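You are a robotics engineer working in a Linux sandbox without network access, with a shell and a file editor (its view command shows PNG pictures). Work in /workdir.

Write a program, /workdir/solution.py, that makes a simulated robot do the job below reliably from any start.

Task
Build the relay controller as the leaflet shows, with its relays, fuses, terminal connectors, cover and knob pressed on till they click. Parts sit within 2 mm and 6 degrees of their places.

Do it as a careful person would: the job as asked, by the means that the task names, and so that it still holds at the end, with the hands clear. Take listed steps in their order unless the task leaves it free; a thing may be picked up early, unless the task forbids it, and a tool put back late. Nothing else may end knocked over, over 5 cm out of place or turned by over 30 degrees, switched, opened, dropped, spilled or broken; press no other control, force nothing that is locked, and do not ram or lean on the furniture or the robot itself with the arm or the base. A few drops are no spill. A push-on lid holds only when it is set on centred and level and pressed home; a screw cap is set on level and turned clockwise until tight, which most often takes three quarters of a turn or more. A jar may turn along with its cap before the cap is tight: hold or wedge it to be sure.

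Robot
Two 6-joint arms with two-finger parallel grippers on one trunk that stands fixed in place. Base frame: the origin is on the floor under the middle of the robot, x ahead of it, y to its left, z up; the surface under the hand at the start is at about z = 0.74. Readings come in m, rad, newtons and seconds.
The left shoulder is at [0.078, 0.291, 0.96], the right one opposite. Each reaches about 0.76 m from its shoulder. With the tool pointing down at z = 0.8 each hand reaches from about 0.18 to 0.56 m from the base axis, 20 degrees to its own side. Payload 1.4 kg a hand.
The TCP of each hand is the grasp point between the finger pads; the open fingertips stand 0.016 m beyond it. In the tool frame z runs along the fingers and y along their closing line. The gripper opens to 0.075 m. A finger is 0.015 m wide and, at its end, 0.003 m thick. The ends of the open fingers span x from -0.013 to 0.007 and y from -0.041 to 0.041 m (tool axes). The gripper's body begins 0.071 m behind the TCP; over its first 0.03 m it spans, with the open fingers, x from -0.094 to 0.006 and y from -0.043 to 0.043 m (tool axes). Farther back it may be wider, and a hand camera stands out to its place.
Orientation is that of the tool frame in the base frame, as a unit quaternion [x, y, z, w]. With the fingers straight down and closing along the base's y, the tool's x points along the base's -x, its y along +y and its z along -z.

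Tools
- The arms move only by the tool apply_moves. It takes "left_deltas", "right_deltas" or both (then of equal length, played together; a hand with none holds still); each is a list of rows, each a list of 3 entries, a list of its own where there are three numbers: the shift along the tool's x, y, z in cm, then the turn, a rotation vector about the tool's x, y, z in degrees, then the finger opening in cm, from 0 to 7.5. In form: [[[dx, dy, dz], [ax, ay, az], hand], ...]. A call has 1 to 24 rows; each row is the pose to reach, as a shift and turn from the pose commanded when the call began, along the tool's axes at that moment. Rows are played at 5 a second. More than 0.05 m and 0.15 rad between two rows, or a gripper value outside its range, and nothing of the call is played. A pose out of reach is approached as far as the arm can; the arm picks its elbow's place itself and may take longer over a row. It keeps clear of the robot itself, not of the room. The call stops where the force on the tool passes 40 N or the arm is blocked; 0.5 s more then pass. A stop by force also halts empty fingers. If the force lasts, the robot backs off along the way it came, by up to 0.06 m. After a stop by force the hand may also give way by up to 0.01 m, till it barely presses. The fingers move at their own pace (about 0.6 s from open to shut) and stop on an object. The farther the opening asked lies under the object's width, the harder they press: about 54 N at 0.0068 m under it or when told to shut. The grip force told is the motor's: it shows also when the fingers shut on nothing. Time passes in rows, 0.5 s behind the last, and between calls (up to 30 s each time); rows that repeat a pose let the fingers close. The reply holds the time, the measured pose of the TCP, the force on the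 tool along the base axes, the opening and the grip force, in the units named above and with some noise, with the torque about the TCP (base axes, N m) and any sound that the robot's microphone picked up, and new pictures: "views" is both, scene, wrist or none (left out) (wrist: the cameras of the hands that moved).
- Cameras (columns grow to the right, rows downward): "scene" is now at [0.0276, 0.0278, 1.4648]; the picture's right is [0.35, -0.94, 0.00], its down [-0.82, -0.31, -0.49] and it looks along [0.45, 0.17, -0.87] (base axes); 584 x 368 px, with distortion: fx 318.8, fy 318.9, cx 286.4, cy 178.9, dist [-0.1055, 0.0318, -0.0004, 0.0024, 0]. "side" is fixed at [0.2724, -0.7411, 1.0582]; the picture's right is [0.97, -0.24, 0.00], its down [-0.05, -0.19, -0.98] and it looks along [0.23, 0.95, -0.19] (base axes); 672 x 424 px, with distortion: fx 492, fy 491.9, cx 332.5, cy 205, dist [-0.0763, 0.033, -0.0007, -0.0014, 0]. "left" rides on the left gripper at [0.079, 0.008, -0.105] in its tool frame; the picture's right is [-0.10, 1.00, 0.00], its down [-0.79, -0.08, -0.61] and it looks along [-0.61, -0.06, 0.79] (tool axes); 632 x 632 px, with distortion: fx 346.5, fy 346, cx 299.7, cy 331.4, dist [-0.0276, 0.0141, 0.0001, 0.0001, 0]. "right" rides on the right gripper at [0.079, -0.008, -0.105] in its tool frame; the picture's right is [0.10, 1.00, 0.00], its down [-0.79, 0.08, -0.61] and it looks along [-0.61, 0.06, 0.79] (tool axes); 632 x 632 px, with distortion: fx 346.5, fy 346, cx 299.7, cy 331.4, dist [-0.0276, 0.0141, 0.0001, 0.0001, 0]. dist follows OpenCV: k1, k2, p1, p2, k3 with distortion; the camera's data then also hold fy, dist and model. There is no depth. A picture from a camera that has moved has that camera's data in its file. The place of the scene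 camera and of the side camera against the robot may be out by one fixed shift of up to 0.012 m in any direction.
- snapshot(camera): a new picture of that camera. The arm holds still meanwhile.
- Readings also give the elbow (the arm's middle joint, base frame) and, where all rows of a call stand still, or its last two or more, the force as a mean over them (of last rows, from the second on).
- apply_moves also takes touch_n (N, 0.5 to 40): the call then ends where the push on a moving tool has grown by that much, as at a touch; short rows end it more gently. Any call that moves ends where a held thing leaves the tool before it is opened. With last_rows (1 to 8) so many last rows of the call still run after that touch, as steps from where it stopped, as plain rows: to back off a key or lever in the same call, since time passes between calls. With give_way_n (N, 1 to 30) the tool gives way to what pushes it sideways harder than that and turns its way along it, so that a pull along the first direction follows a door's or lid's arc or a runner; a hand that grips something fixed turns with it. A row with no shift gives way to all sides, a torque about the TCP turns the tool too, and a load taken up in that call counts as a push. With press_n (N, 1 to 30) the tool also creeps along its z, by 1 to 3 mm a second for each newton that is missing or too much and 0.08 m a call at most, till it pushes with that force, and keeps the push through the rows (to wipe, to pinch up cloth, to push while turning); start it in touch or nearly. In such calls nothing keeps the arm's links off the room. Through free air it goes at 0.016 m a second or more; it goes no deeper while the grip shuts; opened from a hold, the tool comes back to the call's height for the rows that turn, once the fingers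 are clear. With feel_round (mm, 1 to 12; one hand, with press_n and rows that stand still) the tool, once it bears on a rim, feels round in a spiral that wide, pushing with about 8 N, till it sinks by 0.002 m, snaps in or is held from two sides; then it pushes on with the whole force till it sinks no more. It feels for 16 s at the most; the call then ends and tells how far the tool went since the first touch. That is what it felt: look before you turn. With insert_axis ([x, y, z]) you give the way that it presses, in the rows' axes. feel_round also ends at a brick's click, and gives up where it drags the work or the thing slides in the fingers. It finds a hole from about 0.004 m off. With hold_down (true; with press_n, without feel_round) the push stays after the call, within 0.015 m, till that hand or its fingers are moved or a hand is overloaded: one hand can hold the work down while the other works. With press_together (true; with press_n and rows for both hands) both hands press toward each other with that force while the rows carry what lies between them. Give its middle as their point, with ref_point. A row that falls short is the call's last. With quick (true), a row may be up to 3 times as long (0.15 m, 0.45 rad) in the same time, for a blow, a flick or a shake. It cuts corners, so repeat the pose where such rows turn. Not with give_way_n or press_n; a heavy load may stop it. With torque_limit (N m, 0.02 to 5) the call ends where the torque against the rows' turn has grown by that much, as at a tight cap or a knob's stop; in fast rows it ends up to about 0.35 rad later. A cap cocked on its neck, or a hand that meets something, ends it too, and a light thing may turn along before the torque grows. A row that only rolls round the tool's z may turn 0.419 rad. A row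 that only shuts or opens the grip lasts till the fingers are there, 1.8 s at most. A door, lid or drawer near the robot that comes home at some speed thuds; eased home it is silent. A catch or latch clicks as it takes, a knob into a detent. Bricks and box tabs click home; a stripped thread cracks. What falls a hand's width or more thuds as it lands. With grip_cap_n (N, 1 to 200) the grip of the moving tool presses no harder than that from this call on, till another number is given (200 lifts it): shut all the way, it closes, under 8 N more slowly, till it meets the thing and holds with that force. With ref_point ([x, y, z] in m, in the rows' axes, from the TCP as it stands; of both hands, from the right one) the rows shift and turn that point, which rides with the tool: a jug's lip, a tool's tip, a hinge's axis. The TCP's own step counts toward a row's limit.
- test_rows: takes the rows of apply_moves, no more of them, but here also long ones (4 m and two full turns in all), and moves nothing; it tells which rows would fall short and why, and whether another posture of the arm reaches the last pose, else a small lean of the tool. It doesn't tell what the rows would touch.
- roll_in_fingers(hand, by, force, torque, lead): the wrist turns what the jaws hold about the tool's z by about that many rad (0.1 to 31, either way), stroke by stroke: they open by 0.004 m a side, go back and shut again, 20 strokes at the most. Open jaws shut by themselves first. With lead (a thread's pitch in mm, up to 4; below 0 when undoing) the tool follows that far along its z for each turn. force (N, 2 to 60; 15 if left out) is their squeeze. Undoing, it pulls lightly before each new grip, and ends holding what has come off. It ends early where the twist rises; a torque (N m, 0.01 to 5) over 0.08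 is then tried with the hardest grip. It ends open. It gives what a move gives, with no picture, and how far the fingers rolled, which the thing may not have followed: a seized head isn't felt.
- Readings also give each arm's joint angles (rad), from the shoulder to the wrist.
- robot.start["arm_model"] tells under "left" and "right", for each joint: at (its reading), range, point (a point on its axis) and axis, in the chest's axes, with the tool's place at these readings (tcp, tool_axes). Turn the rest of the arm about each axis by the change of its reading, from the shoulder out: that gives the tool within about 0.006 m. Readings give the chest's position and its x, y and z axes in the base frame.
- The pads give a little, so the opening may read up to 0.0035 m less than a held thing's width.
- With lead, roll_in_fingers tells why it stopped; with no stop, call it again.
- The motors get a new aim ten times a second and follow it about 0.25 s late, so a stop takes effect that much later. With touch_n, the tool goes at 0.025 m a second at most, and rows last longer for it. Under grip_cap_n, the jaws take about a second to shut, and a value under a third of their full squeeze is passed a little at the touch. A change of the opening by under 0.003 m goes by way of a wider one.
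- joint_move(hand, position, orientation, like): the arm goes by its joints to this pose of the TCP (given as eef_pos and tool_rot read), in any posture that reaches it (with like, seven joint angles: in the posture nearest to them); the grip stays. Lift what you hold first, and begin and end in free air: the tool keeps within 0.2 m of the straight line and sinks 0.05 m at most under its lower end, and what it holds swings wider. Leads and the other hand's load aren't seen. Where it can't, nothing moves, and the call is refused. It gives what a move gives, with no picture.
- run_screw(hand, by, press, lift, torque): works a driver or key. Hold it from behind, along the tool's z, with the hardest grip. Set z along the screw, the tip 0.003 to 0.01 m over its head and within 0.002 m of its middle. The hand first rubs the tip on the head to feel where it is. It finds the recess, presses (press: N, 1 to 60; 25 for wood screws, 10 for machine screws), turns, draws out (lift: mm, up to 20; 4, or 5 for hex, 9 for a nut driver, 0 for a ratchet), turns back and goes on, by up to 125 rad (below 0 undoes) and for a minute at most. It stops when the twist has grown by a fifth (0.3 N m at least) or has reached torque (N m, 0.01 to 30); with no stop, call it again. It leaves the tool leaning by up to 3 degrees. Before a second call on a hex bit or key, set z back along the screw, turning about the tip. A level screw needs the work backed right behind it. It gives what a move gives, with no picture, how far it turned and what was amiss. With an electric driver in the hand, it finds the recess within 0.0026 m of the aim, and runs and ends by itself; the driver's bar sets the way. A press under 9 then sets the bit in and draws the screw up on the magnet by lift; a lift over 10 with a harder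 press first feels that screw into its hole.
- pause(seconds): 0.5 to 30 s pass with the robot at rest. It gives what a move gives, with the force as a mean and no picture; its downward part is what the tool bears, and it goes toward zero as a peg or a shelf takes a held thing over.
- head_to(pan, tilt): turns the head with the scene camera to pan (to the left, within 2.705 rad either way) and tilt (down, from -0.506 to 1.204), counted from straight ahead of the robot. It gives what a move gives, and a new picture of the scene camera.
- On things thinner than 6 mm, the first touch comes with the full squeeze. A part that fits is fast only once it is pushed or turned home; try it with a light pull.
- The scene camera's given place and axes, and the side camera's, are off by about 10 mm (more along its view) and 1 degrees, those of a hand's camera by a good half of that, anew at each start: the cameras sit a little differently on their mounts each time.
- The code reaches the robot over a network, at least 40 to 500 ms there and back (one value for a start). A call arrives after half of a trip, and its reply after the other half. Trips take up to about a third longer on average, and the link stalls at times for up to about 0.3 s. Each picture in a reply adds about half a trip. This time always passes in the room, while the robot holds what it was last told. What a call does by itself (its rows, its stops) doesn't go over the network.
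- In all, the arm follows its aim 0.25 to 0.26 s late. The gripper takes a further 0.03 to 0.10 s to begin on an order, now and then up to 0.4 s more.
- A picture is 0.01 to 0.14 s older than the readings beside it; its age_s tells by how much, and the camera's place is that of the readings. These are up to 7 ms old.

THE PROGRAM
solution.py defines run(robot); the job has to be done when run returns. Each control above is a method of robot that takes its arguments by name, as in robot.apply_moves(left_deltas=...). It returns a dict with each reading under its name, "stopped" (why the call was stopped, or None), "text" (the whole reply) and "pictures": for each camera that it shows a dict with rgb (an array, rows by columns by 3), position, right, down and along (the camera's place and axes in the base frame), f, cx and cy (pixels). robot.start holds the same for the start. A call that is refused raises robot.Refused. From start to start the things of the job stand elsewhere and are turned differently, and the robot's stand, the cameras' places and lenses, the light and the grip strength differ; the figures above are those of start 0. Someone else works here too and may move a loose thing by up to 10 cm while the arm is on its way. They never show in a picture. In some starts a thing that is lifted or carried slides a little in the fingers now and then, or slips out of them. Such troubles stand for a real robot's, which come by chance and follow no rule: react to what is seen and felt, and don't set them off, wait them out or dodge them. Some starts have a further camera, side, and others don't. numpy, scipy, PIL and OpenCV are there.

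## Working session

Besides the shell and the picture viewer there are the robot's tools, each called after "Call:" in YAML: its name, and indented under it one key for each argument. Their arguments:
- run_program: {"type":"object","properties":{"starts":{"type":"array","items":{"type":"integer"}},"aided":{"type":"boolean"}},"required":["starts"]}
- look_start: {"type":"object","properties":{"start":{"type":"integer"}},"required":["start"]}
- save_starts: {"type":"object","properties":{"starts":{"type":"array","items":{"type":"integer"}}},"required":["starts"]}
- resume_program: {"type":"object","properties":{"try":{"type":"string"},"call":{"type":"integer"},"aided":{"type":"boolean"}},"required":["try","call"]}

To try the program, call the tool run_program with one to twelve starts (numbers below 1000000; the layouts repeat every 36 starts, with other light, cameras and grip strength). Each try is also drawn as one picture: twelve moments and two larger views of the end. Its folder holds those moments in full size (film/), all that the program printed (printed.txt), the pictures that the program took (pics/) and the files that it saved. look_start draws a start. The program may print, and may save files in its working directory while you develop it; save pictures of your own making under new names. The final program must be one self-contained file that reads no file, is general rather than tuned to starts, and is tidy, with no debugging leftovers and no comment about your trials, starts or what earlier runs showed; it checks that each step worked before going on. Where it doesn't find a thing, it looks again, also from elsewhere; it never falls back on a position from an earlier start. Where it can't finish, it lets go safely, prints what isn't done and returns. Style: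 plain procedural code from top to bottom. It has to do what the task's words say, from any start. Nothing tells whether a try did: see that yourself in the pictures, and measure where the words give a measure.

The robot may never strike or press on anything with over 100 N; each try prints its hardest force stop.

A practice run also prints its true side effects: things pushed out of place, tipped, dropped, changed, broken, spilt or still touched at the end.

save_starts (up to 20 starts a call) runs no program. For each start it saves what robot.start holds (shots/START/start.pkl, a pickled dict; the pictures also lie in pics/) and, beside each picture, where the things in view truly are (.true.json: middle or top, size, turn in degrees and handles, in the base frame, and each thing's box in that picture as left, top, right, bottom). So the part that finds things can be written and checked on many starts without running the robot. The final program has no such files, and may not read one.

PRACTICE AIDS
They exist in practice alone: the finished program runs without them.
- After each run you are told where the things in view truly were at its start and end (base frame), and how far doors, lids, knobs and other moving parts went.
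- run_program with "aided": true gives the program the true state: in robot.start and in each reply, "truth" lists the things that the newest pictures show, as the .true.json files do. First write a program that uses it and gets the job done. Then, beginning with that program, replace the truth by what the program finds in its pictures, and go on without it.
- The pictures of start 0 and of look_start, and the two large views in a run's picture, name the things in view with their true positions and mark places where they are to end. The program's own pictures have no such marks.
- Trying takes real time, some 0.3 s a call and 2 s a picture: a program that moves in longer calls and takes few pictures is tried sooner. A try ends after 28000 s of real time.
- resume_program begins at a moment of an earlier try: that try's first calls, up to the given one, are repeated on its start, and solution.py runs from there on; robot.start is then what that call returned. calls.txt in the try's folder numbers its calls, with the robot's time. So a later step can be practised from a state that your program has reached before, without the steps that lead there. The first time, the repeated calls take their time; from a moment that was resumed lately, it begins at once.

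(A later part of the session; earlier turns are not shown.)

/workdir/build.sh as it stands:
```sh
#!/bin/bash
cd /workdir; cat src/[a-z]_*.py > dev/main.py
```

```bash
cd /workdir && cat src/j_world.py; cat tools/plantest.py | head -60
```

```text
# ---------------------------------------------------------------- keeping track of what is on the table

def known(kind):
    return [thing for thing in things if thing["kind"] == kind]


def forget(thing):
    things[:] = [other for other in things if other is not thing]


def bodies(chosen):
    return [(thing["shape"], thing["pose"]) for thing in chosen]


def roughly(kind, spot):
    """A small part of which only the place is known."""
    _, width, height = np.sort(SHAPES[kind]["high"] - SHAPES[kind]["low"])
    bulk = drum(0, [np.hypot(width, height) / 2 + 2] * 2, (0, height), PAINTS[kind], 10)
    return dict(kind=kind, shape=shape_of([bulk], 3), pose=shift(spot[0], spot[1], TABLE_Z), sure=False)


def square(size):
    return np.ones((size, size), np.uint8)


def covered(view, hiding, border):
    """The pixels behind some bodies, or within some pixels of them."""
    mask = np.zeros(tuple(view["size"][::-1]), np.uint8)
    for shape, pose in hiding:
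        if carry(inv(view["pose"]) @ pose, shape["corners"])[:, 2].max() > 20:
            mask |= outline(view, shape["solids"], pose, np.zeros(2), view["size"])
    return cv2.dilate(mask, square(2 * border + 1)) > 0


def in_plain_sight(view, points, hidden):
    pixels = project(view, points)
    return (within(view, pixels, 4) & (sample(hidden.astype(np.float32), pixels) < 0.5)
            & (carry(inv(view["pose"]), points)[..., 2] > 20))


def table_map(view):
    """Notes the table's outline; gives a grid of spots and how far each lies within something standing there."""
    brown = cv2.morphologyEx((table_likeness(view["tint"]) > 0.2).astype(np.uint8), cv2.MORPH_OPEN, square(3))
    _, regions, stats, _ = cv2.connectedComponentsWithStats(brown)
    rows, columns = np.nonzero(regions == 1 + stats[1:, cv2.CC_STAT_AREA].argmax())
    link["table"] = ConvexHull(ground(view, np.c_[columns, rows][::5], TABLE_Z)[:, :2]).equations
    xs, ys = np.arange(100.0, 1000, 6), np.arange(-600.0, 900, 6)
    spots = lattice(xs, ys, [TABLE_Z + 8]).reshape(len(xs), len(ys), 3)
    taken = cv2.medianBlur((sample(brown.astype(np.float32), project(view, spots)) < 0.5).astype(np.uint8), 5)
    return spots, 6 * cv2.distanceTransform(taken, cv2.DIST_L2, 3) * on_table(spots[:, :, None], 8)


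def likely_rests(kind):
    """The attitudes in which a large thing may lie: only the cover topples, and only once it is upset."""
    return RESTS[[0, 5, 3, 4, 1, 2]] if kind == "cover" and any(thing["upset"] for thing in known(kind)) else RESTS[:1]


def find_large(view, kind):
    """Seeks a large thing all over the table, next to other things last; gives its fit, or None."""
    spots, depth = table_map(view)
    half, most_tilt = min(SHAPES[kind]["high"][:2]), 25 if known(kind) else 10
    for shunned in ({*LARGE, "leaflet"} - {kind}, {"leaflet", "tray"} if known(kind) else {*LARGE} - {kind}):
        others = covered(view, bodies(thing for thing in things if thing["kind"] in shunned), 0)
        chosen = ((depth > 0.6 * half) & (depth < 1.3 * half + 20) & in_plain_sight(view, spots, others))[::2, ::2]
        if chosen.any():
            result = sight_anyhow(view, kind, spots[::2, ::2][chosen], likely_rests(kind))
            if result["share"] > 0.5 and slant(result["pose"][2, :3], rest_of(result["pose"])[2, :3]) < most_tilt:
                return result
    return None


def find_leaflet(view):
    """Marks the room taken by the leaflet, which stands leaning away from the robot, as out of bounds."""
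    spots, depth = table_map(view)
    large = covered(view, bodies(thing for thing in things if thing["kind"] in LARGE), 8)
    core = (depth > 26) & in_plain_sight(view, spots, large)
    count, regions, stats, _ = cv2.connectedComponentsWithStats(core.astype(np.uint8))
    if count > 1:
        region = (regions == 1 + stats[1:, cv2.CC_STAT_AREA].argmax()).astype(np.uint8)
        corners = cv2.convexHull(spots[cv2.dilate(region, square(9)) * depth > 0][:, :2].astype(np.float32))[:, 0]
        things[:] = [thing for thing in things if thing["kind"] != "leaflet"]
        levels = np.array([0, 12, 25, 50, 80, 120, 170, 240])
        steps = [(np.array([(x + low / 2, y, z) for x, y in corners.astype(float) for z in (0, high)]), WHITE, True)
                 for low, high in zip(levels, levels[1:])]
        things.append(dict(kind="leaflet", shape=shape_of(steps, 3), pose=shift(0, 0, TABLE_Z)))


def table_top(view):
    """The pixels that lie well within the table's outline, and those too far off for a hand's camera."""
    spots = ground(view, np.stack(np.meshgrid(*(np.arange(1.5, size, 4) for size in view["size"])), -1), TABLE_Z)
    far = norm(spots - view["pose"][:3, 3], axis=-1) > (520 if view["hand"] else np.inf)
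    return [cv2.resize(mask.astype(np.uint8), tuple(view["size"])) > 0
            for mask in (on_table(spots[:, :, None], 7), far)]


def blobs(view):
    """Kind, pixel and place of each patch of colour that may be a loose small part, and the hidden pixels."""
    border, opened, least_girth = (9, 3, 8) if view["hand"] else (2, 1, 5)
    labels, (table, far), found = view["labels"], table_top(view), []
    large = bodies(thing for thing in things if thing["kind"] not in (*PAINTS, "tray"))
    hidden = covered(view, large, border) | covered(view, view["screens"], 24) | far
    neutral = (((labels >= NEUTRAL) | (view["image"].max(-1) < 52))
               & ~covered(view, bodies(known("tray")), border) & table)
    for index, kind in enumerate(list(PAINTS)[:NEUTRAL] + [None]):
        mask = ((labels == index if kind else neutral) & ~hidden).astype(np.uint8)
        mask = cv2.morphologyEx(mask, cv2.MORPH_OPEN, square(max(opened, 2 * (kind is None))))
        mask = cv2.morphologyEx(mask, cv2.MORPH_CLOSE, square(border | 1))
        _, regions, stats, centres = cv2.connectedComponentsWithStats(mask)
        spots = ground(view, centres[1:], TABLE_Z + 25)
        spots = np.where(over_tray(spots)[:, None], spots, ground(view, centres[1:], TABLE_Z + 12))
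        scales = carry(inv(view["pose"]), spots)[:, 2] / view["focal"][0]
        areas = stats[1:, cv2.CC_STAT_AREA] * scales ** 2
        least_area, inset = (130, -4) if kind else (180, 8)
        for k in np.nonzero((areas > least_area) & (areas < 3500) & on_table(spots[:, None], inset))[0]:
            region = (regions == k + 1).astype(np.uint8)
            if (2 * cv2.distanceTransform(region, cv2.DIST_L2, 3).max() - 1) * scales[k] > least_girth:
                shade = kind or ("knob" if np.median(view["image"][region > 0]) < 65 else "grey connector")
                found.append(dict(kind=shade, pixel=centres[k + 1], spot=spots[k], area=areas[k]))
            neutral &= cv2.dilate(region, square(border + 3 | 1)) == 0
    near = 17 if view["hand"] else 26
    distinct = [blob for blob in found if not any(
        other["area"] > 1.8 * blob["area"] and norm(other["spot"] - blob["spot"]) < near for other in found)]
    return distinct, hidden


def follow_large(view, thing):
    """Brings the pose of a large thing up to date if enough of it shows; an upset one may lie on something else."""
    points, _, beside = top_colours(thing["shape"], rest_of(thing["pose"]))
    points, kind = carry(thing["pose"], points[~beside]), thing["kind"]
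    shown = in_plain_sight(view, points, covered(view, view["screens"], 5))
    if shown.mean() < 0.25:
        return False
    loose = thing["upset"] and view["hand"] is not None
    bare = (sample(table_likeness(view["tint"]), project(view, points[shown])) > 0.3).mean()
    firmness, reaches = slack(thing["pose"], UP, 5, 3, 3, 1), (8, 5, 3, 2) if view["hand"] else (3, 2)
    result = fit(view, thing["shape"], thing["pose"], firmness, view["screens"], reaches)
    spots = thing["pose"][:2, 3] + lattice(spread(130, 10), spread(130, 10))
    if loose and result["share"] < 0.75 and on_table(spots[:, None], 0).any():
        other = sight_anyhow(view, kind, spots[on_table(spots[:, None], 0)], likely_rests(kind))
        result = other if other["share"] > result["share"] + 0.04 else result
    elif result["share"] < 0.55 and (shown.mean() > 0.6 or bare > 0.2) and not thing["upset"]:
        result = sight(view, thing, 105 if bare > 0.2 else 21)
    if result["share"] >= 0.55:
        corners, level = thing["shape"]["corners"], levelled(kind, result["pose"])
        raised = (carry(result["pose"], corners) - carry(level, corners))[:, 2].max() > 6
        thing["pose"] = result["pose"] if thing["upset"] and raised else level
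    return result["share"] >= 0.55


def notice(view):
    """Brings what is known up to date with a picture; gives the things seen, small ones with their pixel."""
    seen = [thing for thing in things if thing["kind"] in LARGE and follow_large(view, thing)]
    found, hidden = blobs(view)
    unseen = [thing for thing in things if thing["kind"] in PAINTS]
    for blob in sorted(found, key=lambda blob: -blob["area"]):
        distances = [norm((middle_of(thing) - blob["spot"])[:2]) + 99 * (thing["kind"] != blob["kind"])
                     for thing in unseen]
        if min(distances, default=99) < 25:
            thing = unseen.pop(int(np.argmin(distances)))
            if not thing["sure"] or min(distances) > 12:
                thing.update(roughly(blob["kind"], blob["spot"]))
        else:
            thing = roughly(blob["kind"], blob["spot"])
            things.append(thing)
        thing["pixel"] = blob["pixel"]
        seen.append(thing)
    for thing in unseen:
        if in_plain_sight(view, middle_of(thing) + lattice([-7, 7], [-7, 7], [0]), hidden).all():
            forget(thing)
    return seen


def examine(view, thing):
    """Tells from a near picture just how a small part lies; true if it is such a part."""
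    near = [other for other in things if other is not thing and (other.get("sure") or other["kind"] in LARGE)
            and norm((outskirts(other) - middle_of(thing))[:, :2], axis=1).min() < 60]
    floor = TABLE_Z + relief(*(other for other in things if other["kind"] in PAINTS))[0].take(cells(middle_of(thing)))
    doubtful = covered(view, bodies(other for other in near if other["kind"] in LARGE), 0) & (view["labels"] >= NEUTRAL)
    marked = dict(view, labels=np.where(doubtful, -2, view["labels"]))
    best = identify(marked, thing["kind"], thing["pixel"], floor, view["screens"] + bodies(near))[0]
    if best["share"] > 0.4:
        attitude, rest = best["pose"], rest_of(best["pose"])
        thing.update(shape=SHAPES[thing["kind"]], pose=attitude)
        if slant(attitude[2, :3], rest[2, :3]) < 11:
            attitude = turn(Z, heading((attitude @ inv(rest))[:2, 0])) @ rest
        thing.update(pose=resting(thing["shape"], attitude, middle_of(thing), floor), sure=True)
    return best["share"] > 0.4


def standing_out(view, kind, background):
    """The pixels that look more like a small part of some kind than like the bodies that are expected there."""
    seen, pixels = view["tint"], np.stack(np.meshgrid(*map(np.arange, view["size"])), -1).reshape(-1, 2)
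    expected = tint(lit(*render(view["pose"], background, rays(view, pixels))[1:3])).reshape(seen.shape)
    usual = np.min([norm(seen - np.roll(expected, by, (0, 1)), axis=-1) for by in lattice([-3, 0, 3], [-3, 0, 3])], 0)
    own = np.min([norm(seen - shade, axis=-1) for shade in shades(PAINTS[kind])], 0)
    same_hue = np.minimum(view["labels"], NEUTRAL) == min(list(PAINTS).index(kind), NEUTRAL)
    return same_hue & (own + 0.05 < usual) & ~covered(view, view["screens"], 5)


def sunk(view, shape, pose, heights):
    """A part's pose, moved along the line of sight till it rests on what is under it."""
    ray = pose[:3, 3] - view["pose"][:3, 3]
    poses = shift(*np.outer(ray / ray[2], np.arange(25, -25, -0.5))) @ pose
    points = carry(poses, shape["points"])
    return poses[((points[..., 2] < TABLE_Z + heights.take(cells(points))).mean(1) > 0.015).argmax()]


def find_on(view, carrier, kind):
    """A small part of some kind that lies on or in a large thing, or None."""
    shape, small = SHAPES[kind], [thing for thing in things if thing["kind"] in PAINTS]
    background = view["screens"] + bodies(thing for thing in things if thing["kind"] in LARGE)
    odd, heights = standing_out(view, kind, background), cv2.erode(relief(*small)[0], square(3))
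    marked = dict(view, labels=np.where(odd, list(PAINTS).index(kind), -1))
    mass = cv2.GaussianBlur(odd.astype(np.float32), (0, 0), 8) * covered(view, bodies([carrier]), 10)
    for _ in range(4):
        _, peak, _, pixel = cv2.minMaxLoc(mass)
        if peak < 0.3:
            break
        cv2.circle(mass, pixel, 30, 0, -1)
        pixel, levels = np.array(pixel, float), np.arange(60)
        under = heights.take(cells(ground(view, pixel, TABLE_Z + 9 + levels[:, None])))
        pose = identify(marked, kind, pixel, TABLE_Z + levels[under >= levels].max(), background)[0]["pose"]
        pose = sunk(view, shape, pose, heights)
        result = fit(view, shape, pose, slack(pose, UP, 3, 6, 1, 6), background)
        if result["share"] > 0.47:
            return dict(kind=kind, shape=shape, pose=sunk(view, shape, result["pose"], heights), sure=True)
    return None
import sys;sys.path.insert(0,'/workdir/dev')
from dbg import *
import lay
def world(s,rng):
    things.clear();tr=lay.things(s)
    for h in SIDE: arms[h]=dict(offset=np.zeros(6))
    for t in from_truth(tr):
        k=t['kind'];sh=t['shape']
        if t['tilt']>30:
            hgt=2*(t['centre'][2]-740);ext=sh['high']-sh['low']
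            rest=RESTS[rng.integers(1,3) if abs(hgt-ext[0])<abs(hgt-ext[1])+.5 or 'fuse' in k else rng.integers(3,5)]
            t['pose']=resting(sh,turn(Z,heading(t['pose'][:2,0])+90*rng.integers(4))@rest,t['centre'],740)
        elif k in PAINTS: t['pose'][2,3]=max(740,t['centre'][2]-sh['high'][2]/2-.6)
        things.append(t)
    far=max(t['centre'][0] for t in things);lf=[t for t in tr if t['name']=='leaflet']
    c=np.array(lf[0]['centre'])*1000 if lf else np.array([far+140,200,0]);things.append(dict(kind='leaflet',shape=shape_of([slab(0,0,45,175,(0,260),WHITE)],50),pose=shift(c[0],c[1],740)))
    ty=first('tray')['centre'];link['table']=ConvexHull(lattice([ty[0]-220,ty[0]+500],[ty[1]-270,ty[1]+850])).equations
def trial(s,verbose=False):
    rng=np.random.default_rng(s);world(s,rng);t0=time.time();log=[];moves=0
    def bring(t,goals,gc,fitting=True):
        nonlocal moves
        tag=''
        for i in range(5):
            p=plan(t,goals,gc,fitting)
            if p is None:
                gs=np.array([g[0] for g in grips_at_rest(t['kind'],rest_of(t['pose']),True)]);lw=max(leeway(h,t['pose']@gs).max() for h in SIDE)
                log.append(f"FAIL {t['kind']} at {t['pose'][:2,3].round()} z{t['pose'][2,2]:.0f} yaw{heading(t['pose'][:2,0]):.0f} lee{lw:.0f} '{tag}'");t['pose']=goals[0];return False
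            T=t['pose']@p['grip'];tag+=f"{p['hand'][0]}{slant(T[:3,2],-UP):.0f}"+('L' if abs(T[2,1])>.1 else '')+('' if p['margins'].min()>=3 else '!');t['pose']=p['target'];moves+=1
            if p['goal'] is not None: log.append(t['kind'][:3]+':'+tag);return True
        log.append('LOOP '+t['kind'])
    H=first('housing');sites,c=best_sites(H);here=site_costs(H,H['pose'][None])[0];log.append(f'site {c[0]:.0f} {here:.0f}')
    if c[0]>1e3: return print(s,'NO SITE')
    site=sites[0] if here>c[0]+20 else H['pose']
    for t in list(things):
        if t is not H and distance_to_zone(site,outskirts(t))==0:
            g=free_places(t,relief(t),[rest_of(t['pose'])],lambda sp:distance_to_zone(site,np.c_[sp,0*sp[:,0]][:,None])>np.ptp(t['shape']['corners'],axis=0).max()/2+20);log.append('CLEAR');bring(t,g,norm(g[:,:2,3]-(330,250),axis=1)/30,False)
    if here>c[0]+20: bring(H,site[None],c[:1],False)
    for step in STEPS:
        for kind,seats in step:
            ts=[t for t in things if t['kind']==kind]
            if not ts: continue
            t=min(ts,key=lambda t:norm(t['pose'][:2,3]-H['pose'][:2,3]));bring(t,H['pose']@seats,np.zeros(len(seats)))
            things[:]=[x for x in things if x is not t];H['shape']=joined(H['shape'],t['shape'],seats[0])
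    print(s,moves,f'{time.time()-t0:.0f}s',' '.join(l for l in log if verbose or any(c in l for c in 'FL![') or 'site' in l),flush=True)
if __name__=='__main__':
    for s in sys.argv[1:]: trial(int(s),len(sys.argv)<4)
```

```bash
cd /workdir && export OMP_NUM_THREADS=1 && python tools/wrapfmt.py src/*.py >/dev/null; ./build.sh; python -m pyflakes dev/main.py 2>&1 | head; (timeout 500 python tools/plantest.py $(seq 0 17) > /tmp/p1.txt 2>&1 & timeout 500 python tools/plantest.py $(seq 18 35) > /tmp/p2.txt 2>&1; wait); cat /tmp/p1.txt /tmp/p2.txt | cut -c1-150
```

```text
python3.13: No module named pyflakes
0 20 3s site 77 160226 CLEAR
1 22 3s site 9 150061
2 23 3s site 37 160030
3 23 3s site 13 150035
4 23 14s site 54 150093 gre:r55!l0
5 22 4s site 28 102 red:l12!l47
6 24 4s site 19 160007
7 27 6s site 10 150074 rel:r0!l47l0
8 22 3s site 24 150087
9 21 3s site 17 150041
10 22 4s site 23 41 CLEAR
11 24 15s site 54 150043 rel:r47!l0
12 24 6s site 12 150117
13 22 3s site 9 150135
14 24 4s site 8 150116
15 23 3s site 77 150118 CLEAR
16 23 4s site 47 inf
17 25 3s site 68 160109 CLEAR
18 24 5s site 26 92
19 22 6s site 12 160083 cov:l25Ll0
20 22 3s site 77 150107 CLEAR
21 23 5s site 73 150153 CLEAR CLEAR red:l47!
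22 22 9s site 17 150042
23 24 5s site 23 150082 cov:l14Ll0
24 22 3s site 12 150082
25 22 4s site 10 150126
26 22 3s site 28 160064
27 26 7s site 26 150108
28 27 7s site 9 150040
29 23 3s site 14 150022
30 21 3s site 9 150039
31 24 4s site 10 10026 red:l20!l47 gre:l52!l0
32 24 4s site 22 150069 cov:l18Ll0
33 25 4s site 47 150125 CLEAR
34 23 4s site 7 150151
35 24 4s site 11 150035
```

```bash
cd /workdir && cp dev/main.py solution.py && cp dev/main.py final_054.py && rm -rf src_054 && cp -r src src_054 && python -c "import solution; print('ok')" && awk 'length>120' solution.py | wc -l && wc -l solution.py
```

```text
ok
0
2168 solution.py
```

Call:
run_program:
  starts: [311,312,313,314,315,316,317,318,319,320,321,322]
  aided: false

```text
start 311: the program ran to its end; ended at 1513 s after 820 calls; force stops 0; side effects: none; picture: runs/054_start311/film.png
truly, at the start (base frame, m): grey controller housing middle [0.479, 0.168, 0.751], turned -85.0 degrees; green controller board middle [0.394, 0.389, 0.768], turned 151.0 degrees; blue plug-in relay middle [0.308, -0.229, 0.756], turned 63.0 degrees; blue plug-in relay middle [0.278, 0.075, 0.756], turned 75.0 degrees; blue plug-in relay middle [0.305, -0.146, 0.747], turned 7.0 degrees; blue plug-in relay middle [0.55, -0.014, 0.756], turned -176.0 degrees; yellow blade fuse middle [0.476, 0.004, 0.744], turned 49.0 degrees; red blade fuse middle [0.622, -0.191, 0.744], turned -107.0 degrees; green terminal connector middle [0.287, -0.084, 0.752], turned 108.0 degrees; green terminal connector middle [0.277, -0.029, 0.752], turned 31.0 degrees; green terminal connector middle [0.448, -0.3, 0.752], turned -102.0 degrees; orange terminal connector middle [0.349, -0.296, 0.752], turned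 16.0 degrees; grey terminal connector middle [0.383, 0.026, 0.752], turned 176.0 degrees; grey controller cover middle [0.555, 0.496, 0.758], turned 105.0 degrees; black knob middle [0.379, 0.159, 0.748], turned 68.0 degrees; white parts tray middle [0.43, -0.15, 0.746], turned -90.0 degrees
truly, at the end (base frame, m): grey controller housing middle [0.377, 0.567, 0.751], turned 131.0 degrees; green controller board middle [0.376, 0.567, 0.777], turned 131.0 degrees; blue plug-in relay middle [0.378, 0.564, 0.768], turned 131.0 degrees; blue plug-in relay middle [0.42, 0.517, 0.768], turned 131.0 degrees; blue plug-in relay middle [0.406, 0.533, 0.768], turned 131.0 degrees; blue plug-in relay middle [0.392, 0.549, 0.768], turned 131.0 degrees; yellow blade fuse middle [0.363, 0.581, 0.766], turned -49.0 degrees; red blade fuse middle [0.352, 0.594, 0.767], turned -49.0 degrees; green terminal connector middle [0.407, 0.594, 0.764], turned 131.0 degrees; green terminal connector middle [0.437, 0.559, 0.764], turned 131.0 degrees; green terminal connector middle [0.377, 0.628, 0.764], turned 131.0 degrees; orange terminal connector middle [0.376, 0.505, 0.764], turned 131.0 degrees; grey terminal connector middle [0.326, 0.562, 0.764], turned 131.0 degrees; grey controller cover middle [0.377, 0.567, 0.775], turned 131.0 degrees; black knob middle [0.335, 0.614, 0.802], turned 164.0 degrees
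fitted: board
fitted: relay
fitted: relay
fitted: relay
fitted: relay
fitted: yellow fuse
fitted: red fuse
fitted: green connector
fitted: green connector
fitted: green connector
fitted: grey connector
fitted: orange connector
fitted: cover
fitted: knob

start 312: the program ran to its end; ended at 1372 s after 770 calls; force stops 0; side effects: none; picture: runs/054_start312/film.png
truly, at the start (base frame, m): grey controller housing middle [0.318, 0.168, 0.751], turned 3.0 degrees; green controller board middle [0.322, 0.513, 0.768], turned -93.0 degrees; blue plug-in relay middle [0.36, 0.064, 0.756], turned -28.0 degrees; blue plug-in relay middle [0.418, 0.075, 0.756], turned -72.0 degrees; blue plug-in relay middle [0.251, -0.013, 0.756], turned 126.0 degrees; blue plug-in relay middle [0.609, -0.032, 0.756], turned 130.0 degrees; yellow blade fuse middle [0.541, -0.26, 0.744], turned 22.0 degrees; red blade fuse middle [0.48, 0.041, 0.744], turned -96.0 degrees; green terminal connector middle [0.5, 0.103, 0.752], turned -106.0 degrees; green terminal connector middle [0.22, -0.269, 0.752], turned -159.0 degrees; green terminal connector middle [0.409, -0.294, 0.752], turned 49.0 degrees; orange terminal connector middle [0.532, -0.098, 0.752], turned 151.0 degrees; grey terminal connector middle [0.335, -0.323, 0.752], turned -79.0 degrees; grey controller cover middle [0.546, 0.308, 0.758], turned 99.0 degrees; black knob middle [0.371, 0.004, 0.748], turned -88.0 degrees; white parts tray middle [0.38, -0.15, 0.746], turned -90.0 degrees
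truly, at the end (base frame, m): grey controller housing middle [0.428, 0.313, 0.751], turned -87.0 degrees; green controller board middle [0.428, 0.313, 0.777], turned -87.0 degrees; blue plug-in relay middle [0.426, 0.359, 0.768], turned -88.0 degrees; blue plug-in relay middle [0.427, 0.338, 0.768], turned -87.0 degrees; blue plug-in relay middle [0.425, 0.379, 0.768], turned -87.0 degrees; blue plug-in relay middle [0.428, 0.317, 0.768], turned -87.0 degrees; yellow blade fuse middle [0.429, 0.293, 0.766], turned 93.0 degrees; red blade fuse middle [0.43, 0.276, 0.766], turned 93.0 degrees; green terminal connector middle [0.385, 0.358, 0.764], turned -87.0 degrees; green terminal connector middle [0.387, 0.312, 0.764], turned -87.0 degrees; green terminal connector middle [0.389, 0.266, 0.764], turned -87.0 degrees; orange terminal connector middle [0.467, 0.361, 0.764], turned -88.0 degrees; grey terminal connector middle [0.47, 0.285, 0.764], turned -87.0 degrees; grey controller cover middle [0.428, 0.313, 0.775], turned -88.0 degrees; black knob middle [0.431, 0.251, 0.802], turned -172.0 degrees
fitted: board
fitted: relay
fitted: relay
fitted: relay
fitted: relay
fitted: yellow fuse
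fitted: red fuse
fitted: green connector
fitted: green connector
fitted: green connector
fitted: grey connector
fitted: orange connector
fitted: cover
fitted: knob

start 313: the program ran to its end; ended at 1528 s after 775 calls; force stops 0; side effects: none; picture: runs/054_start313/film.png
truly, at the start (base frame, m): grey controller housing middle [0.529, 0.105, 0.751], turned 168.0 degrees; green controller board middle [0.356, 0.332, 0.768], turned 4.0 degrees; blue plug-in relay middle [0.578, 0.207, 0.756], turned 103.0 degrees; blue plug-in relay middle [0.576, -0.027, 0.756], turned -79.0 degrees; blue plug-in relay middle [0.402, 0.218, 0.756], turned 106.0 degrees; blue plug-in relay middle [0.554, -0.08, 0.756], turned -35.0 degrees; yellow blade fuse middle [0.38, 0.154, 0.744], turned 102.0 degrees; red blade fuse middle [0.671, -0.206, 0.744], turned -84.0 degrees; green terminal connector middle [0.27, -0.116, 0.752], turned 136.0 degrees; green terminal connector middle [0.322, 0.153, 0.752], turned -13.0 degrees; green terminal connector middle [0.271, 0.11, 0.752], turned 154.0 degrees; orange terminal connector middle [0.553, -0.253, 0.752], turned 180.0 degrees; grey terminal connector middle [0.3, -0.163, 0.752], turned -22.0 degrees; grey controller cover middle [0.54, 0.489, 0.758], turned -16.0 degrees; black knob middle [0.599, 0.323, 0.748], turned 131.0 degrees; white parts tray middle [0.43, -0.1, 0.746], turned -90.0 degrees
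truly, at the end (base frame, m): grey controller housing middle [0.353, 0.579, 0.751], turned 134.0 degrees; green controller board middle [0.353, 0.579, 0.777], turned 134.0 degrees; blue plug-in relay middle [0.384, 0.546, 0.768], turned 134.0 degrees; blue plug-in relay middle [0.37, 0.561, 0.768], turned 134.0 degrees; blue plug-in relay middle [0.399, 0.531, 0.768], turned 135.0 degrees; blue plug-in relay middle [0.355, 0.576, 0.768], turned 134.0 degrees; yellow blade fuse middle [0.339, 0.593, 0.766], turned -46.0 degrees; red blade fuse middle [0.327, 0.605, 0.766], turned -46.0 degrees; green terminal connector middle [0.35, 0.64, 0.764], turned 134.0 degrees; green terminal connector middle [0.382, 0.607, 0.764], turned 134.0 degrees; green terminal connector middle [0.414, 0.574, 0.764], turned 134.0 degrees; orange terminal connector middle [0.356, 0.517, 0.764], turned 134.0 degrees; grey terminal connector middle [0.302, 0.571, 0.764], turned 134.0 degrees; grey controller cover middle [0.353, 0.579, 0.775], turned 134.0 degrees; black knob middle [0.309, 0.624, 0.802], turned -113.0 degrees
fitted: board
fitted: relay
fitted: relay
fitted: relay
fitted: relay
fitted: yellow fuse
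fitted: red fuse
fitted: green connector
fitted: green connector
fitted: green connector
fitted: grey connector
fitted: orange connector
fitted: cover
fitted: knob

start 314: the program ran to its end; ended at 1479 s after 812 calls; force stops 0; side effects: none; picture: runs/054_start314/film.png
truly, at the start (base frame, m): grey controller housing middle [0.489, 0.131, 0.751], turned -88.0 degrees; green controller board middle [0.298, 0.49, 0.768], turned 85.0 degrees; blue plug-in relay middle [0.423, -0.263, 0.756], turned -82.0 degrees; blue plug-in relay middle [0.585, 0.175, 0.756], turned 142.0 degrees; blue plug-in relay middle [0.665, -0.208, 0.756], turned -25.0 degrees; blue plug-in relay middle [0.28, -0.084, 0.756], turned 94.0 degrees; yellow blade fuse middle [0.294, 0.173, 0.744], turned 136.0 degrees; red blade fuse middle [0.279, -0.015, 0.744], turned -98.0 degrees; green terminal connector middle [0.337, 0.104, 0.752], turned -96.0 degrees; green terminal connector middle [0.362, 0.033, 0.752], turned 86.0 degrees; green terminal connector middle [0.561, 0.009, 0.752], turned 75.0 degrees; orange terminal connector middle [0.596, 0.033, 0.752], turned 69.0 degrees; grey terminal connector middle [0.385, 0.105, 0.752], turned -103.0 degrees; grey controller cover middle [0.514, 0.347, 0.758], turned -78.0 degrees; black knob middle [0.429, 0.441, 0.748], turned -27.0 degrees; white parts tray middle [0.43, -0.1, 0.746], turned -90.0 degrees
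truly, at the end (base frame, m): grey controller housing middle [0.411, 0.236, 0.751], turned 94.0 degrees; green controller board middle [0.411, 0.236, 0.777], turned 94.0 degrees; blue plug-in relay middle [0.412, 0.212, 0.768], turned 93.0 degrees; blue plug-in relay middle [0.413, 0.191, 0.768], turned 93.0 degrees; blue plug-in relay middle [0.411, 0.233, 0.768], turned 94.0 degrees; blue plug-in relay middle [0.415, 0.17, 0.768], turned 94.0 degrees; yellow blade fuse middle [0.409, 0.256, 0.766], turned -86.0 degrees; red blade fuse middle [0.409, 0.273, 0.767], turned -86.0 degrees; green terminal connector middle [0.454, 0.193, 0.764], turned 93.0 degrees; green terminal connector middle [0.451, 0.239, 0.764], turned 93.0 degrees; green terminal connector middle [0.449, 0.284, 0.764], turned 93.0 degrees; orange terminal connector middle [0.373, 0.188, 0.764], turned 93.0 degrees; grey terminal connector middle [0.368, 0.263, 0.764], turned 93.0 degrees; grey controller cover middle [0.411, 0.236, 0.775], turned 94.0 degrees; black knob middle [0.407, 0.299, 0.802], turned 86.0 degrees
fitted: board
fitted: relay
fitted: relay
fitted: relay
fitted: relay
fitted: yellow fuse
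fitted: red fuse
fitted: green connector
fitted: green connector
fitted: green connector
fitted: grey connector
fitted: orange connector
fitted: cover
fitted: knob

start 315: the program ran to its end; ended at 1657 s after 811 calls; force stops 0; side effects: none; picture: runs/054_start315/film.png
truly, at the start (base frame, m): grey controller housing middle [0.306, 0.207, 0.751], turned -6.0 degrees; green controller board middle [0.332, 0.607, 0.768], turned -69.0 degrees; blue plug-in relay middle [0.475, 0.105, 0.756], turned -146.0 degrees; blue plug-in relay middle [0.345, 0.092, 0.756], turned -158.0 degrees; blue plug-in relay middle [0.502, 0.036, 0.756], turned 146.0 degrees; blue plug-in relay middle [0.248, -0.051, 0.756], turned -32.0 degrees; yellow blade fuse middle [0.514, -0.086, 0.744], turned -103.0 degrees; red blade fuse middle [0.469, 0.25, 0.744], turned 31.0 degrees; green terminal connector middle [0.215, 0.02, 0.752], turned -91.0 degrees; green terminal connector middle [0.559, -0.058, 0.752], turned 86.0 degrees; green terminal connector middle [0.254, -0.143, 0.752], turned 166.0 degrees; orange terminal connector middle [0.394, -0.184, 0.747], turned -119.0 degrees; grey terminal connector middle [0.474, -0.182, 0.752], turned -7.0 degrees; grey controller cover middle [0.422, 0.453, 0.758], turned 6.0 degrees; black knob middle [0.583, 0.141, 0.748], turned 76.0 degrees; white parts tray middle [0.38, -0.05, 0.746], turned -90.0 degrees
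truly, at the end (base frame, m): grey controller housing middle [0.374, 0.301, 0.751], turned -91.0 degrees; green controller board middle [0.374, 0.3, 0.777], turned -91.0 degrees; blue plug-in relay middle [0.375, 0.324, 0.768], turned -91.0 degrees; blue plug-in relay middle [0.376, 0.366, 0.768], turned -91.0 degrees; blue plug-in relay middle [0.374, 0.304, 0.768], turned -92.0 degrees; blue plug-in relay middle [0.375, 0.346, 0.768], turned -91.0 degrees; yellow blade fuse middle [0.374, 0.281, 0.767], turned 89.0 degrees; red blade fuse middle [0.373, 0.264, 0.766], turned 89.0 degrees; green terminal connector middle [0.334, 0.347, 0.764], turned -91.0 degrees; green terminal connector middle [0.332, 0.255, 0.764], turned -91.0 degrees; green terminal connector middle [0.333, 0.301, 0.764], turned -91.0 degrees; orange terminal connector middle [0.416, 0.346, 0.764], turned -90.0 degrees; grey terminal connector middle [0.415, 0.27, 0.764], turned -92.0 degrees; grey controller cover middle [0.374, 0.301, 0.775], turned -91.0 degrees; black knob middle [0.373, 0.238, 0.802], turned 89.0 degrees
fitted: board
fitted: relay
fitted: relay
fitted: relay
fitted: relay
fitted: yellow fuse
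fitted: red fuse
fitted: green connector
fitted: green connector
fitted: green connector
fitted: grey connector
fitted: orange connector
fitted: cover
fitted: knob

start 316: the program ran to its end; ended at 1709 s after 898 calls; force stops 0; side effects: none; picture: runs/054_start316/film.png
truly, at the start (base frame, m): grey controller housing middle [0.422, 0.27, 0.751], turned -175.0 degrees; green controller board middle [0.307, 0.62, 0.768], turned -90.0 degrees; blue plug-in relay middle [0.548, -0.031, 0.756], turned 113.0 degrees; blue plug-in relay middle [0.424, -0.194, 0.747], turned -114.0 degrees; blue plug-in relay middle [0.624, -0.033, 0.756], turned -141.0 degrees; blue plug-in relay middle [0.307, -0.216, 0.756], turned 9.0 degrees; yellow blade fuse middle [0.56, 0.174, 0.744], turned -92.0 degrees; red blade fuse middle [0.561, -0.115, 0.744], turned -98.0 degrees; green terminal connector middle [0.242, -0.14, 0.752], turned 90.0 degrees; green terminal connector middle [0.589, 0.11, 0.752], turned -116.0 degrees; green terminal connector middle [0.582, -0.194, 0.752], turned 59.0 degrees; orange terminal connector middle [0.46, -0.24, 0.752], turned -106.0 degrees; grey terminal connector middle [0.601, 0.233, 0.752], turned -29.0 degrees; grey controller cover middle [0.496, 0.48, 0.758], turned 89.0 degrees; black knob middle [0.248, 0.339, 0.748], turned 112.0 degrees; white parts tray middle [0.38, -0.05, 0.746], turned -90.0 degrees
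truly, at the end (base frame, m): grey controller housing middle [0.436, 0.268, 0.751], turned -95.0 degrees; green controller board middle [0.436, 0.268, 0.777], turned -96.0 degrees; blue plug-in relay middle [0.44, 0.313, 0.768], turned -96.0 degrees; blue plug-in relay middle [0.438, 0.292, 0.768], turned -96.0 degrees; blue plug-in relay middle [0.436, 0.271, 0.768], turned -96.0 degrees; blue plug-in relay middle [0.442, 0.333, 0.768], turned -95.0 degrees; yellow blade fuse middle [0.434, 0.248, 0.766], turned 84.0 degrees; red blade fuse middle [0.432, 0.231, 0.766], turned 84.0 degrees; green terminal connector middle [0.4, 0.317, 0.764], turned -96.0 degrees; green terminal connector middle [0.395, 0.272, 0.764], turned -96.0 degrees; green terminal connector middle [0.391, 0.226, 0.764], turned -96.0 degrees; orange terminal connector middle [0.481, 0.31, 0.764], turned -95.0 degrees; grey terminal connector middle [0.474, 0.234, 0.764], turned -95.0 degrees; grey controller cover middle [0.436, 0.268, 0.775], turned -95.0 degrees; black knob middle [0.43, 0.205, 0.802], turned -44.0 degrees
fitted: board
fitted: relay
fitted: relay
fitted: relay
fitted: relay
fitted: yellow fuse
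fitted: red fuse
fitted: green connector
fitted: green connector
fitted: green connector
fitted: grey connector
fitted: orange connector
fitted: cover
fitted: knob

start 317: the program ran to its end; ended at 846 s after 352 calls; force stops 0; side effects: none; picture: runs/054_start317/film.png
truly, at the start (base frame, m): grey controller housing middle [0.441, 0.105, 0.751], turned -98.0 degrees; green controller board middle [0.356, 0.436, 0.768], turned -114.0 degrees; blue plug-in relay middle [0.541, 0.091, 0.756], turned -71.0 degrees; blue plug-in relay middle [0.583, 0.01, 0.756], turned -66.0 degrees; blue plug-in relay middle [0.288, -0.216, 0.756], turned 25.0 degrees; blue plug-in relay middle [0.273, -0.271, 0.756], turned -94.0 degrees; yellow blade fuse middle [0.443, -0.098, 0.761], turned 180.0 degrees; red blade fuse middle [0.541, -0.052, 0.744], turned -142.0 degrees; green terminal connector middle [0.335, 0.166, 0.752], turned 138.0 degrees; green terminal connector middle [0.294, -0.065, 0.752], turned 71.0 degrees; green terminal connector middle [0.536, 0.027, 0.752], turned -161.0 degrees; orange terminal connector middle [0.263, -0.105, 0.752], turned -164.0 degrees; grey terminal connector middle [0.611, -0.306, 0.752], turned 173.0 degrees; grey controller cover middle [0.492, 0.367, 0.758], turned -93.0 degrees; black knob middle [0.594, 0.356, 0.748], turned -36.0 degrees; white parts tray middle [0.43, -0.2, 0.746], turned -90.0 degrees
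truly, at the end (base frame, m): grey controller housing middle [0.437, 0.164, 0.751], turned -111.0 degrees; green controller board middle [0.437, 0.164, 0.777], turned -111.0 degrees; blue plug-in relay middle [0.461, 0.225, 0.768], turned -111.0 degrees; blue plug-in relay middle [0.453, 0.206, 0.768], turned -112.0 degrees; blue plug-in relay middle [0.288, -0.216, 0.756], turned 25.0 degrees; blue plug-in relay middle [0.446, 0.186, 0.768], turned -111.0 degrees; yellow blade fuse middle [0.443, -0.098, 0.761], turned 180.0 degrees; red blade fuse middle [0.541, -0.052, 0.744], turned -142.0 degrees; green terminal connector middle [0.335, 0.166, 0.752], turned 138.0 degrees; green terminal connector middle [0.294, -0.065, 0.752], turned 71.0 degrees; green terminal connector middle [0.536, 0.027, 0.752], turned -161.0 degrees; orange terminal connector middle [0.263, -0.105, 0.752], turned -164.0 degrees; grey terminal connector middle [0.611, -0.306, 0.752], turned 173.0 degrees; grey controller cover middle [0.492, 0.367, 0.758], turned -93.0 degrees; black knob middle [0.594, 0.356, 0.748], turned -36.0 degrees
fitted: board
fitted: relay
fitted: relay
fitted: relay
stopped because the relay is not to be found; not fitted: relay, yellow fuse, red fuse, green connector, green connector, green connector, grey connector, orange connector, cover, knob

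start 318: the program ran to its end; ended at 1524 s after 828 calls; force stops 0; side effects: none; picture: runs/054_start318/film.png
truly, at the start (base frame, m): grey controller housing middle [0.349, 0.153, 0.751], turned -175.0 degrees; green controller board middle [0.32, 0.38, 0.768], turned 28.0 degrees; blue plug-in relay middle [0.477, 0.208, 0.756], turned -80.0 degrees; blue plug-in relay middle [0.368, 0.047, 0.756], turned -75.0 degrees; blue plug-in relay middle [0.258, -0.116, 0.756], turned -142.0 degrees; blue plug-in relay middle [0.26, -0.201, 0.756], turned 33.0 degrees; yellow blade fuse middle [0.487, 0.119, 0.744], turned 49.0 degrees; red blade fuse middle [0.251, 0.027, 0.744], turned 71.0 degrees; green terminal connector middle [0.325, 0.01, 0.752], turned -172.0 degrees; green terminal connector middle [0.523, -0.055, 0.752], turned -30.0 degrees; green terminal connector middle [0.439, -0.323, 0.752], turned -177.0 degrees; orange terminal connector middle [0.262, -0.318, 0.752], turned -155.0 degrees; grey terminal connector middle [0.485, 0.023, 0.752], turned 144.0 degrees; grey controller cover middle [0.499, 0.425, 0.758], turned 69.0 degrees; black knob middle [0.575, 0.057, 0.748], turned 10.0 degrees; white parts tray middle [0.38, -0.15, 0.746], turned -90.0 degrees
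truly, at the end (base frame, m): grey controller housing middle [0.315, 0.578, 0.751], turned 140.0 degrees; green controller board middle [0.315, 0.578, 0.777], turned 140.0 degrees; blue plug-in relay middle [0.349, 0.548, 0.768], turned 140.0 degrees; blue plug-in relay middle [0.365, 0.535, 0.768], turned 139.0 degrees; blue plug-in relay middle [0.333, 0.562, 0.768], turned 140.0 degrees; blue plug-in relay middle [0.317, 0.575, 0.768], turned 140.0 degrees; yellow blade fuse middle [0.299, 0.59, 0.766], turned -40.0 degrees; red blade fuse middle [0.286, 0.602, 0.766], turned -40.0 degrees; green terminal connector middle [0.376, 0.579, 0.764], turned 140.0 degrees; green terminal connector middle [0.341, 0.609, 0.764], turned 140.0 degrees; green terminal connector middle [0.306, 0.639, 0.764], turned 140.0 degrees; orange terminal connector middle [0.323, 0.517, 0.764], turned 140.0 degrees; grey terminal connector middle [0.265, 0.566, 0.764], turned 139.0 degrees; grey controller cover middle [0.315, 0.578, 0.775], turned 140.0 degrees; black knob middle [0.267, 0.618, 0.802], turned 93.0 degrees
fitted: board
fitted: relay
fitted: relay
fitted: relay
fitted: relay
fitted: yellow fuse
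fitted: red fuse
fitted: green connector
fitted: green connector
fitted: green connector
fitted: grey connector
fitted: orange connector
fitted: cover
fitted: knob

start 319: the program ran to its end; ended at 1427 s after 789 calls; force stops 0; side effects: none; picture: runs/054_start319/film.png
truly, at the start (base frame, m): grey controller housing middle [0.412, 0.237, 0.751], turned -88.0 degrees; green controller board middle [0.27, 0.464, 0.768], turned -66.0 degrees; blue plug-in relay middle [0.525, 0.157, 0.756], turned 15.0 degrees; blue plug-in relay middle [0.303, 0.108, 0.756], turned 61.0 degrees; blue plug-in relay middle [0.504, -0.089, 0.756], turned -90.0 degrees; blue plug-in relay middle [0.545, 0.016, 0.756], turned 111.0 degrees; yellow blade fuse middle [0.286, 0.319, 0.744], turned 29.0 degrees; red blade fuse middle [0.473, -0.039, 0.749], turned 163.0 degrees; green terminal connector middle [0.298, 0.224, 0.752], turned -19.0 degrees; green terminal connector middle [0.222, -0.046, 0.752], turned -139.0 degrees; green terminal connector middle [0.223, 0.115, 0.752], turned 75.0 degrees; orange terminal connector middle [0.389, -0.174, 0.747], turned 100.0 degrees; grey terminal connector middle [0.495, 0.059, 0.752], turned -140.0 degrees; grey controller cover middle [0.522, 0.53, 0.758], turned -127.0 degrees; black knob middle [0.544, 0.327, 0.748], turned -93.0 degrees; white parts tray middle [0.368, -0.034, 0.746], turned -95.0 degrees
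truly, at the end (base frame, m): grey controller housing middle [0.413, 0.242, 0.751], turned 81.0 degrees; green controller board middle [0.413, 0.242, 0.777], turned 81.0 degrees; blue plug-in relay middle [0.405, 0.197, 0.768], turned 81.0 degrees; blue plug-in relay middle [0.402, 0.177, 0.768], turned 80.0 degrees; blue plug-in relay middle [0.412, 0.239, 0.768], turned 80.0 degrees; blue plug-in relay middle [0.409, 0.218, 0.768], turned 80.0 degrees; yellow blade fuse middle [0.416, 0.261, 0.766], turned -99.0 degrees; red blade fuse middle [0.419, 0.278, 0.766], turned -99.0 degrees; green terminal connector middle [0.453, 0.235, 0.764], turned 80.0 degrees; green terminal connector middle [0.461, 0.28, 0.764], turned 81.0 degrees; green terminal connector middle [0.446, 0.19, 0.764], turned 81.0 degrees; orange terminal connector middle [0.365, 0.203, 0.764], turned 81.0 degrees; grey terminal connector middle [0.377, 0.278, 0.764], turned 80.0 degrees; grey controller cover middle [0.413, 0.242, 0.775], turned 81.0 degrees; black knob middle [0.423, 0.304, 0.802], turned -53.0 degrees
fitted: board
fitted: relay
fitted: relay
fitted: relay
fitted: relay
fitted: yellow fuse
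fitted: red fuse
fitted: green connector
fitted: green connector
fitted: green connector
fitted: grey connector
fitted: orange connector
fitted: cover
fitted: knob

start 320: the program ran to its end; ended at 1538 s after 783 calls; force stops 0; side effects: none; picture: runs/054_start320/film.png
truly, at the start (base frame, m): grey controller housing middle [0.475, 0.213, 0.751], turned 9.0 degrees; green controller board middle [0.356, 0.484, 0.768], turned 20.0 degrees; blue plug-in relay middle [0.556, 0.402, 0.756], turned 155.0 degrees; blue plug-in relay middle [0.575, -0.076, 0.756], turned 83.0 degrees; blue plug-in relay middle [0.572, -0.019, 0.756], turned -35.0 degrees; blue plug-in relay middle [0.366, -0.207, 0.756], turned -98.0 degrees; yellow blade fuse middle [0.298, -0.082, 0.744], turned 71.0 degrees; red blade fuse middle [0.559, -0.13, 0.744], turned -10.0 degrees; green terminal connector middle [0.403, 0.311, 0.752], turned 23.0 degrees; green terminal connector middle [0.323, 0.182, 0.752], turned 54.0 degrees; green terminal connector middle [0.282, -0.128, 0.752], turned -87.0 degrees; orange terminal connector middle [0.607, 0.218, 0.752], turned 3.0 degrees; grey terminal connector middle [0.289, 0.081, 0.752], turned 51.0 degrees; grey controller cover middle [0.603, 0.521, 0.758], turned -87.0 degrees; black knob middle [0.287, 0.323, 0.748], turned -49.0 degrees; white parts tray middle [0.43, -0.05, 0.746], turned -90.0 degrees
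truly, at the end (base frame, m): grey controller housing middle [0.466, 0.187, 0.751], turned 75.0 degrees; green controller board middle [0.466, 0.187, 0.777], turned 75.0 degrees; blue plug-in relay middle [0.449, 0.124, 0.768], turned 75.0 degrees; blue plug-in relay middle [0.465, 0.184, 0.768], turned 75.0 degrees; blue plug-in relay middle [0.46, 0.164, 0.768], turned 75.0 degrees; blue plug-in relay middle [0.455, 0.144, 0.768], turned 75.0 degrees; yellow blade fuse middle [0.471, 0.207, 0.766], turned -105.0 degrees; red blade fuse middle [0.475, 0.223, 0.766], turned -105.0 degrees; green terminal connector middle [0.506, 0.177, 0.764], turned 75.0 degrees; green terminal connector middle [0.494, 0.133, 0.764], turned 75.0 degrees; green terminal connector middle [0.517, 0.222, 0.764], turned 75.0 degrees; orange terminal connector middle [0.415, 0.153, 0.764], turned 76.0 degrees; grey terminal connector middle [0.434, 0.227, 0.764], turned 74.0 degrees; grey controller cover middle [0.466, 0.187, 0.775], turned 75.0 degrees; black knob middle [0.482, 0.248, 0.802], turned 11.0 degrees
fitted: board
fitted: relay
fitted: relay
fitted: relay
fitted: relay
fitted: yellow fuse
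fitted: red fuse
fitted: green connector
fitted: green connector
fitted: green connector
fitted: grey connector
fitted: orange connector
fitted: cover
fitted: knob

start 321: the program ran to its end; ended at 1579 s after 839 calls; force stops 0; side effects: none; picture: runs/054_start321/film.png
truly, at the start (base frame, m): grey controller housing middle [0.599, 0.277, 0.751], turned -107.0 degrees; green controller board middle [0.305, 0.365, 0.768], turned 109.0 degrees; blue plug-in relay middle [0.547, 0.129, 0.756], turned 3.0 degrees; blue plug-in relay middle [0.701, -0.04, 0.756], turned -18.0 degrees; blue plug-in relay middle [0.364, -0.186, 0.756], turned 154.0 degrees; blue plug-in relay middle [0.541, 0.082, 0.747], turned 117.0 degrees; yellow blade fuse middle [0.529, -0.155, 0.744], turned 56.0 degrees; red blade fuse middle [0.285, 0.207, 0.744], turned -53.0 degrees; green terminal connector middle [0.269, 0.075, 0.752], turned 73.0 degrees; green terminal connector middle [0.291, -0.013, 0.752], turned -145.0 degrees; green terminal connector middle [0.604, -0.041, 0.752], turned 88.0 degrees; orange terminal connector middle [0.48, 0.224, 0.752], turned 139.0 degrees; grey terminal connector middle [0.612, 0.06, 0.752], turned 134.0 degrees; grey controller cover middle [0.447, 0.566, 0.758], turned -139.0 degrees; black knob middle [0.503, 0.428, 0.748], turned 90.0 degrees; white parts tray middle [0.424, 0.001, 0.746], turned -88.0 degrees
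truly, at the end (base frame, m): grey controller housing middle [0.443, 0.229, 0.751], turned 79.0 degrees; green controller board middle [0.443, 0.229, 0.777], turned 79.0 degrees; blue plug-in relay middle [0.434, 0.185, 0.768], turned 79.0 degrees; blue plug-in relay middle [0.442, 0.226, 0.768], turned 79.0 degrees; blue plug-in relay middle [0.438, 0.206, 0.768], turned 79.0 degrees; blue plug-in relay middle [0.43, 0.165, 0.768], turned 79.0 degrees; yellow blade fuse middle [0.447, 0.249, 0.766], turned -101.0 degrees; red blade fuse middle [0.45, 0.266, 0.766], turned -101.0 degrees; green terminal connector middle [0.474, 0.176, 0.764], turned 79.0 degrees; green terminal connector middle [0.483, 0.221, 0.764], turned 79.0 degrees; green terminal connector middle [0.492, 0.266, 0.764], turned 79.0 degrees; orange terminal connector middle [0.394, 0.192, 0.764], turned 79.0 degrees; grey terminal connector middle [0.408, 0.267, 0.764], turned 78.0 degrees; grey controller cover middle [0.443, 0.229, 0.775], turned 79.0 degrees; black knob middle [0.455, 0.291, 0.802], turned -178.0 degrees
fitted: board
fitted: relay
fitted: relay
fitted: relay
fitted: relay
fitted: yellow fuse
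fitted: red fuse
fitted: green connector
fitted: green connector
fitted: green connector
fitted: grey connector
fitted: orange connector
fitted: cover
fitted: knob

start 322: the program ran to its end; ended at 1519 s after 791 calls; force stops 0; side effects: none; picture: runs/054_start322/film.png
truly, at the start (base frame, m): grey controller housing middle [0.558, 0.103, 0.751], turned 142.0 degrees; green controller board middle [0.455, 0.342, 0.768], turned 29.0 degrees; blue plug-in relay middle [0.418, -0.015, 0.756], turned 82.0 degrees; blue plug-in relay middle [0.281, -0.148, 0.756], turned -148.0 degrees; blue plug-in relay middle [0.659, -0.181, 0.756], turned -21.0 degrees; blue plug-in relay middle [0.5, -0.022, 0.756], turned -68.0 degrees; yellow blade fuse middle [0.379, 0.125, 0.744], turned -71.0 degrees; red blade fuse middle [0.554, -0.302, 0.744], turned -42.0 degrees; green terminal connector middle [0.574, -0.026, 0.752], turned 173.0 degrees; green terminal connector middle [0.64, -0.069, 0.752], turned 163.0 degrees; green terminal connector middle [0.462, -0.276, 0.747], turned 38.0 degrees; orange terminal connector middle [0.325, 0.105, 0.752], turned -72.0 degrees; grey terminal connector middle [0.386, 0.069, 0.752], turned 1.0 degrees; grey controller cover middle [0.283, 0.22, 0.758], turned 107.0 degrees; black knob middle [0.403, 0.185, 0.748], turned 9.0 degrees; white parts tray middle [0.43, -0.15, 0.746], turned -90.0 degrees
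truly, at the end (base frame, m): grey controller housing middle [0.352, 0.522, 0.751], turned 126.0 degrees; green controller board middle [0.352, 0.522, 0.777], turned 126.0 degrees; blue plug-in relay middle [0.391, 0.469, 0.768], turned 126.0 degrees; blue plug-in relay middle [0.379, 0.486, 0.768], turned 126.0 degrees; blue plug-in relay middle [0.354, 0.52, 0.768], turned 125.0 degrees; blue plug-in relay middle [0.366, 0.503, 0.768], turned 125.0 degrees; yellow blade fuse middle [0.341, 0.538, 0.766], turned -54.0 degrees; red blade fuse middle [0.331, 0.552, 0.766], turned -54.0 degrees; green terminal connector middle [0.412, 0.509, 0.764], turned 126.0 degrees; green terminal connector middle [0.385, 0.546, 0.764], turned 125.0 degrees; green terminal connector middle [0.358, 0.584, 0.764], turned 126.0 degrees; orange terminal connector middle [0.346, 0.461, 0.764], turned 126.0 degrees; grey terminal connector middle [0.301, 0.522, 0.764], turned 126.0 degrees; grey controller cover middle [0.352, 0.522, 0.775], turned 126.0 degrees; black knob middle [0.315, 0.573, 0.802], turned 109.0 degrees
fitted: board
fitted: relay
fitted: relay
fitted: relay
fitted: relay
fitted: yellow fuse
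fitted: red fuse
fitted: green connector
fitted: green connector
fitted: green connector
fitted: grey connector
fitted: orange connector
fitted: cover
fitted: knob
```

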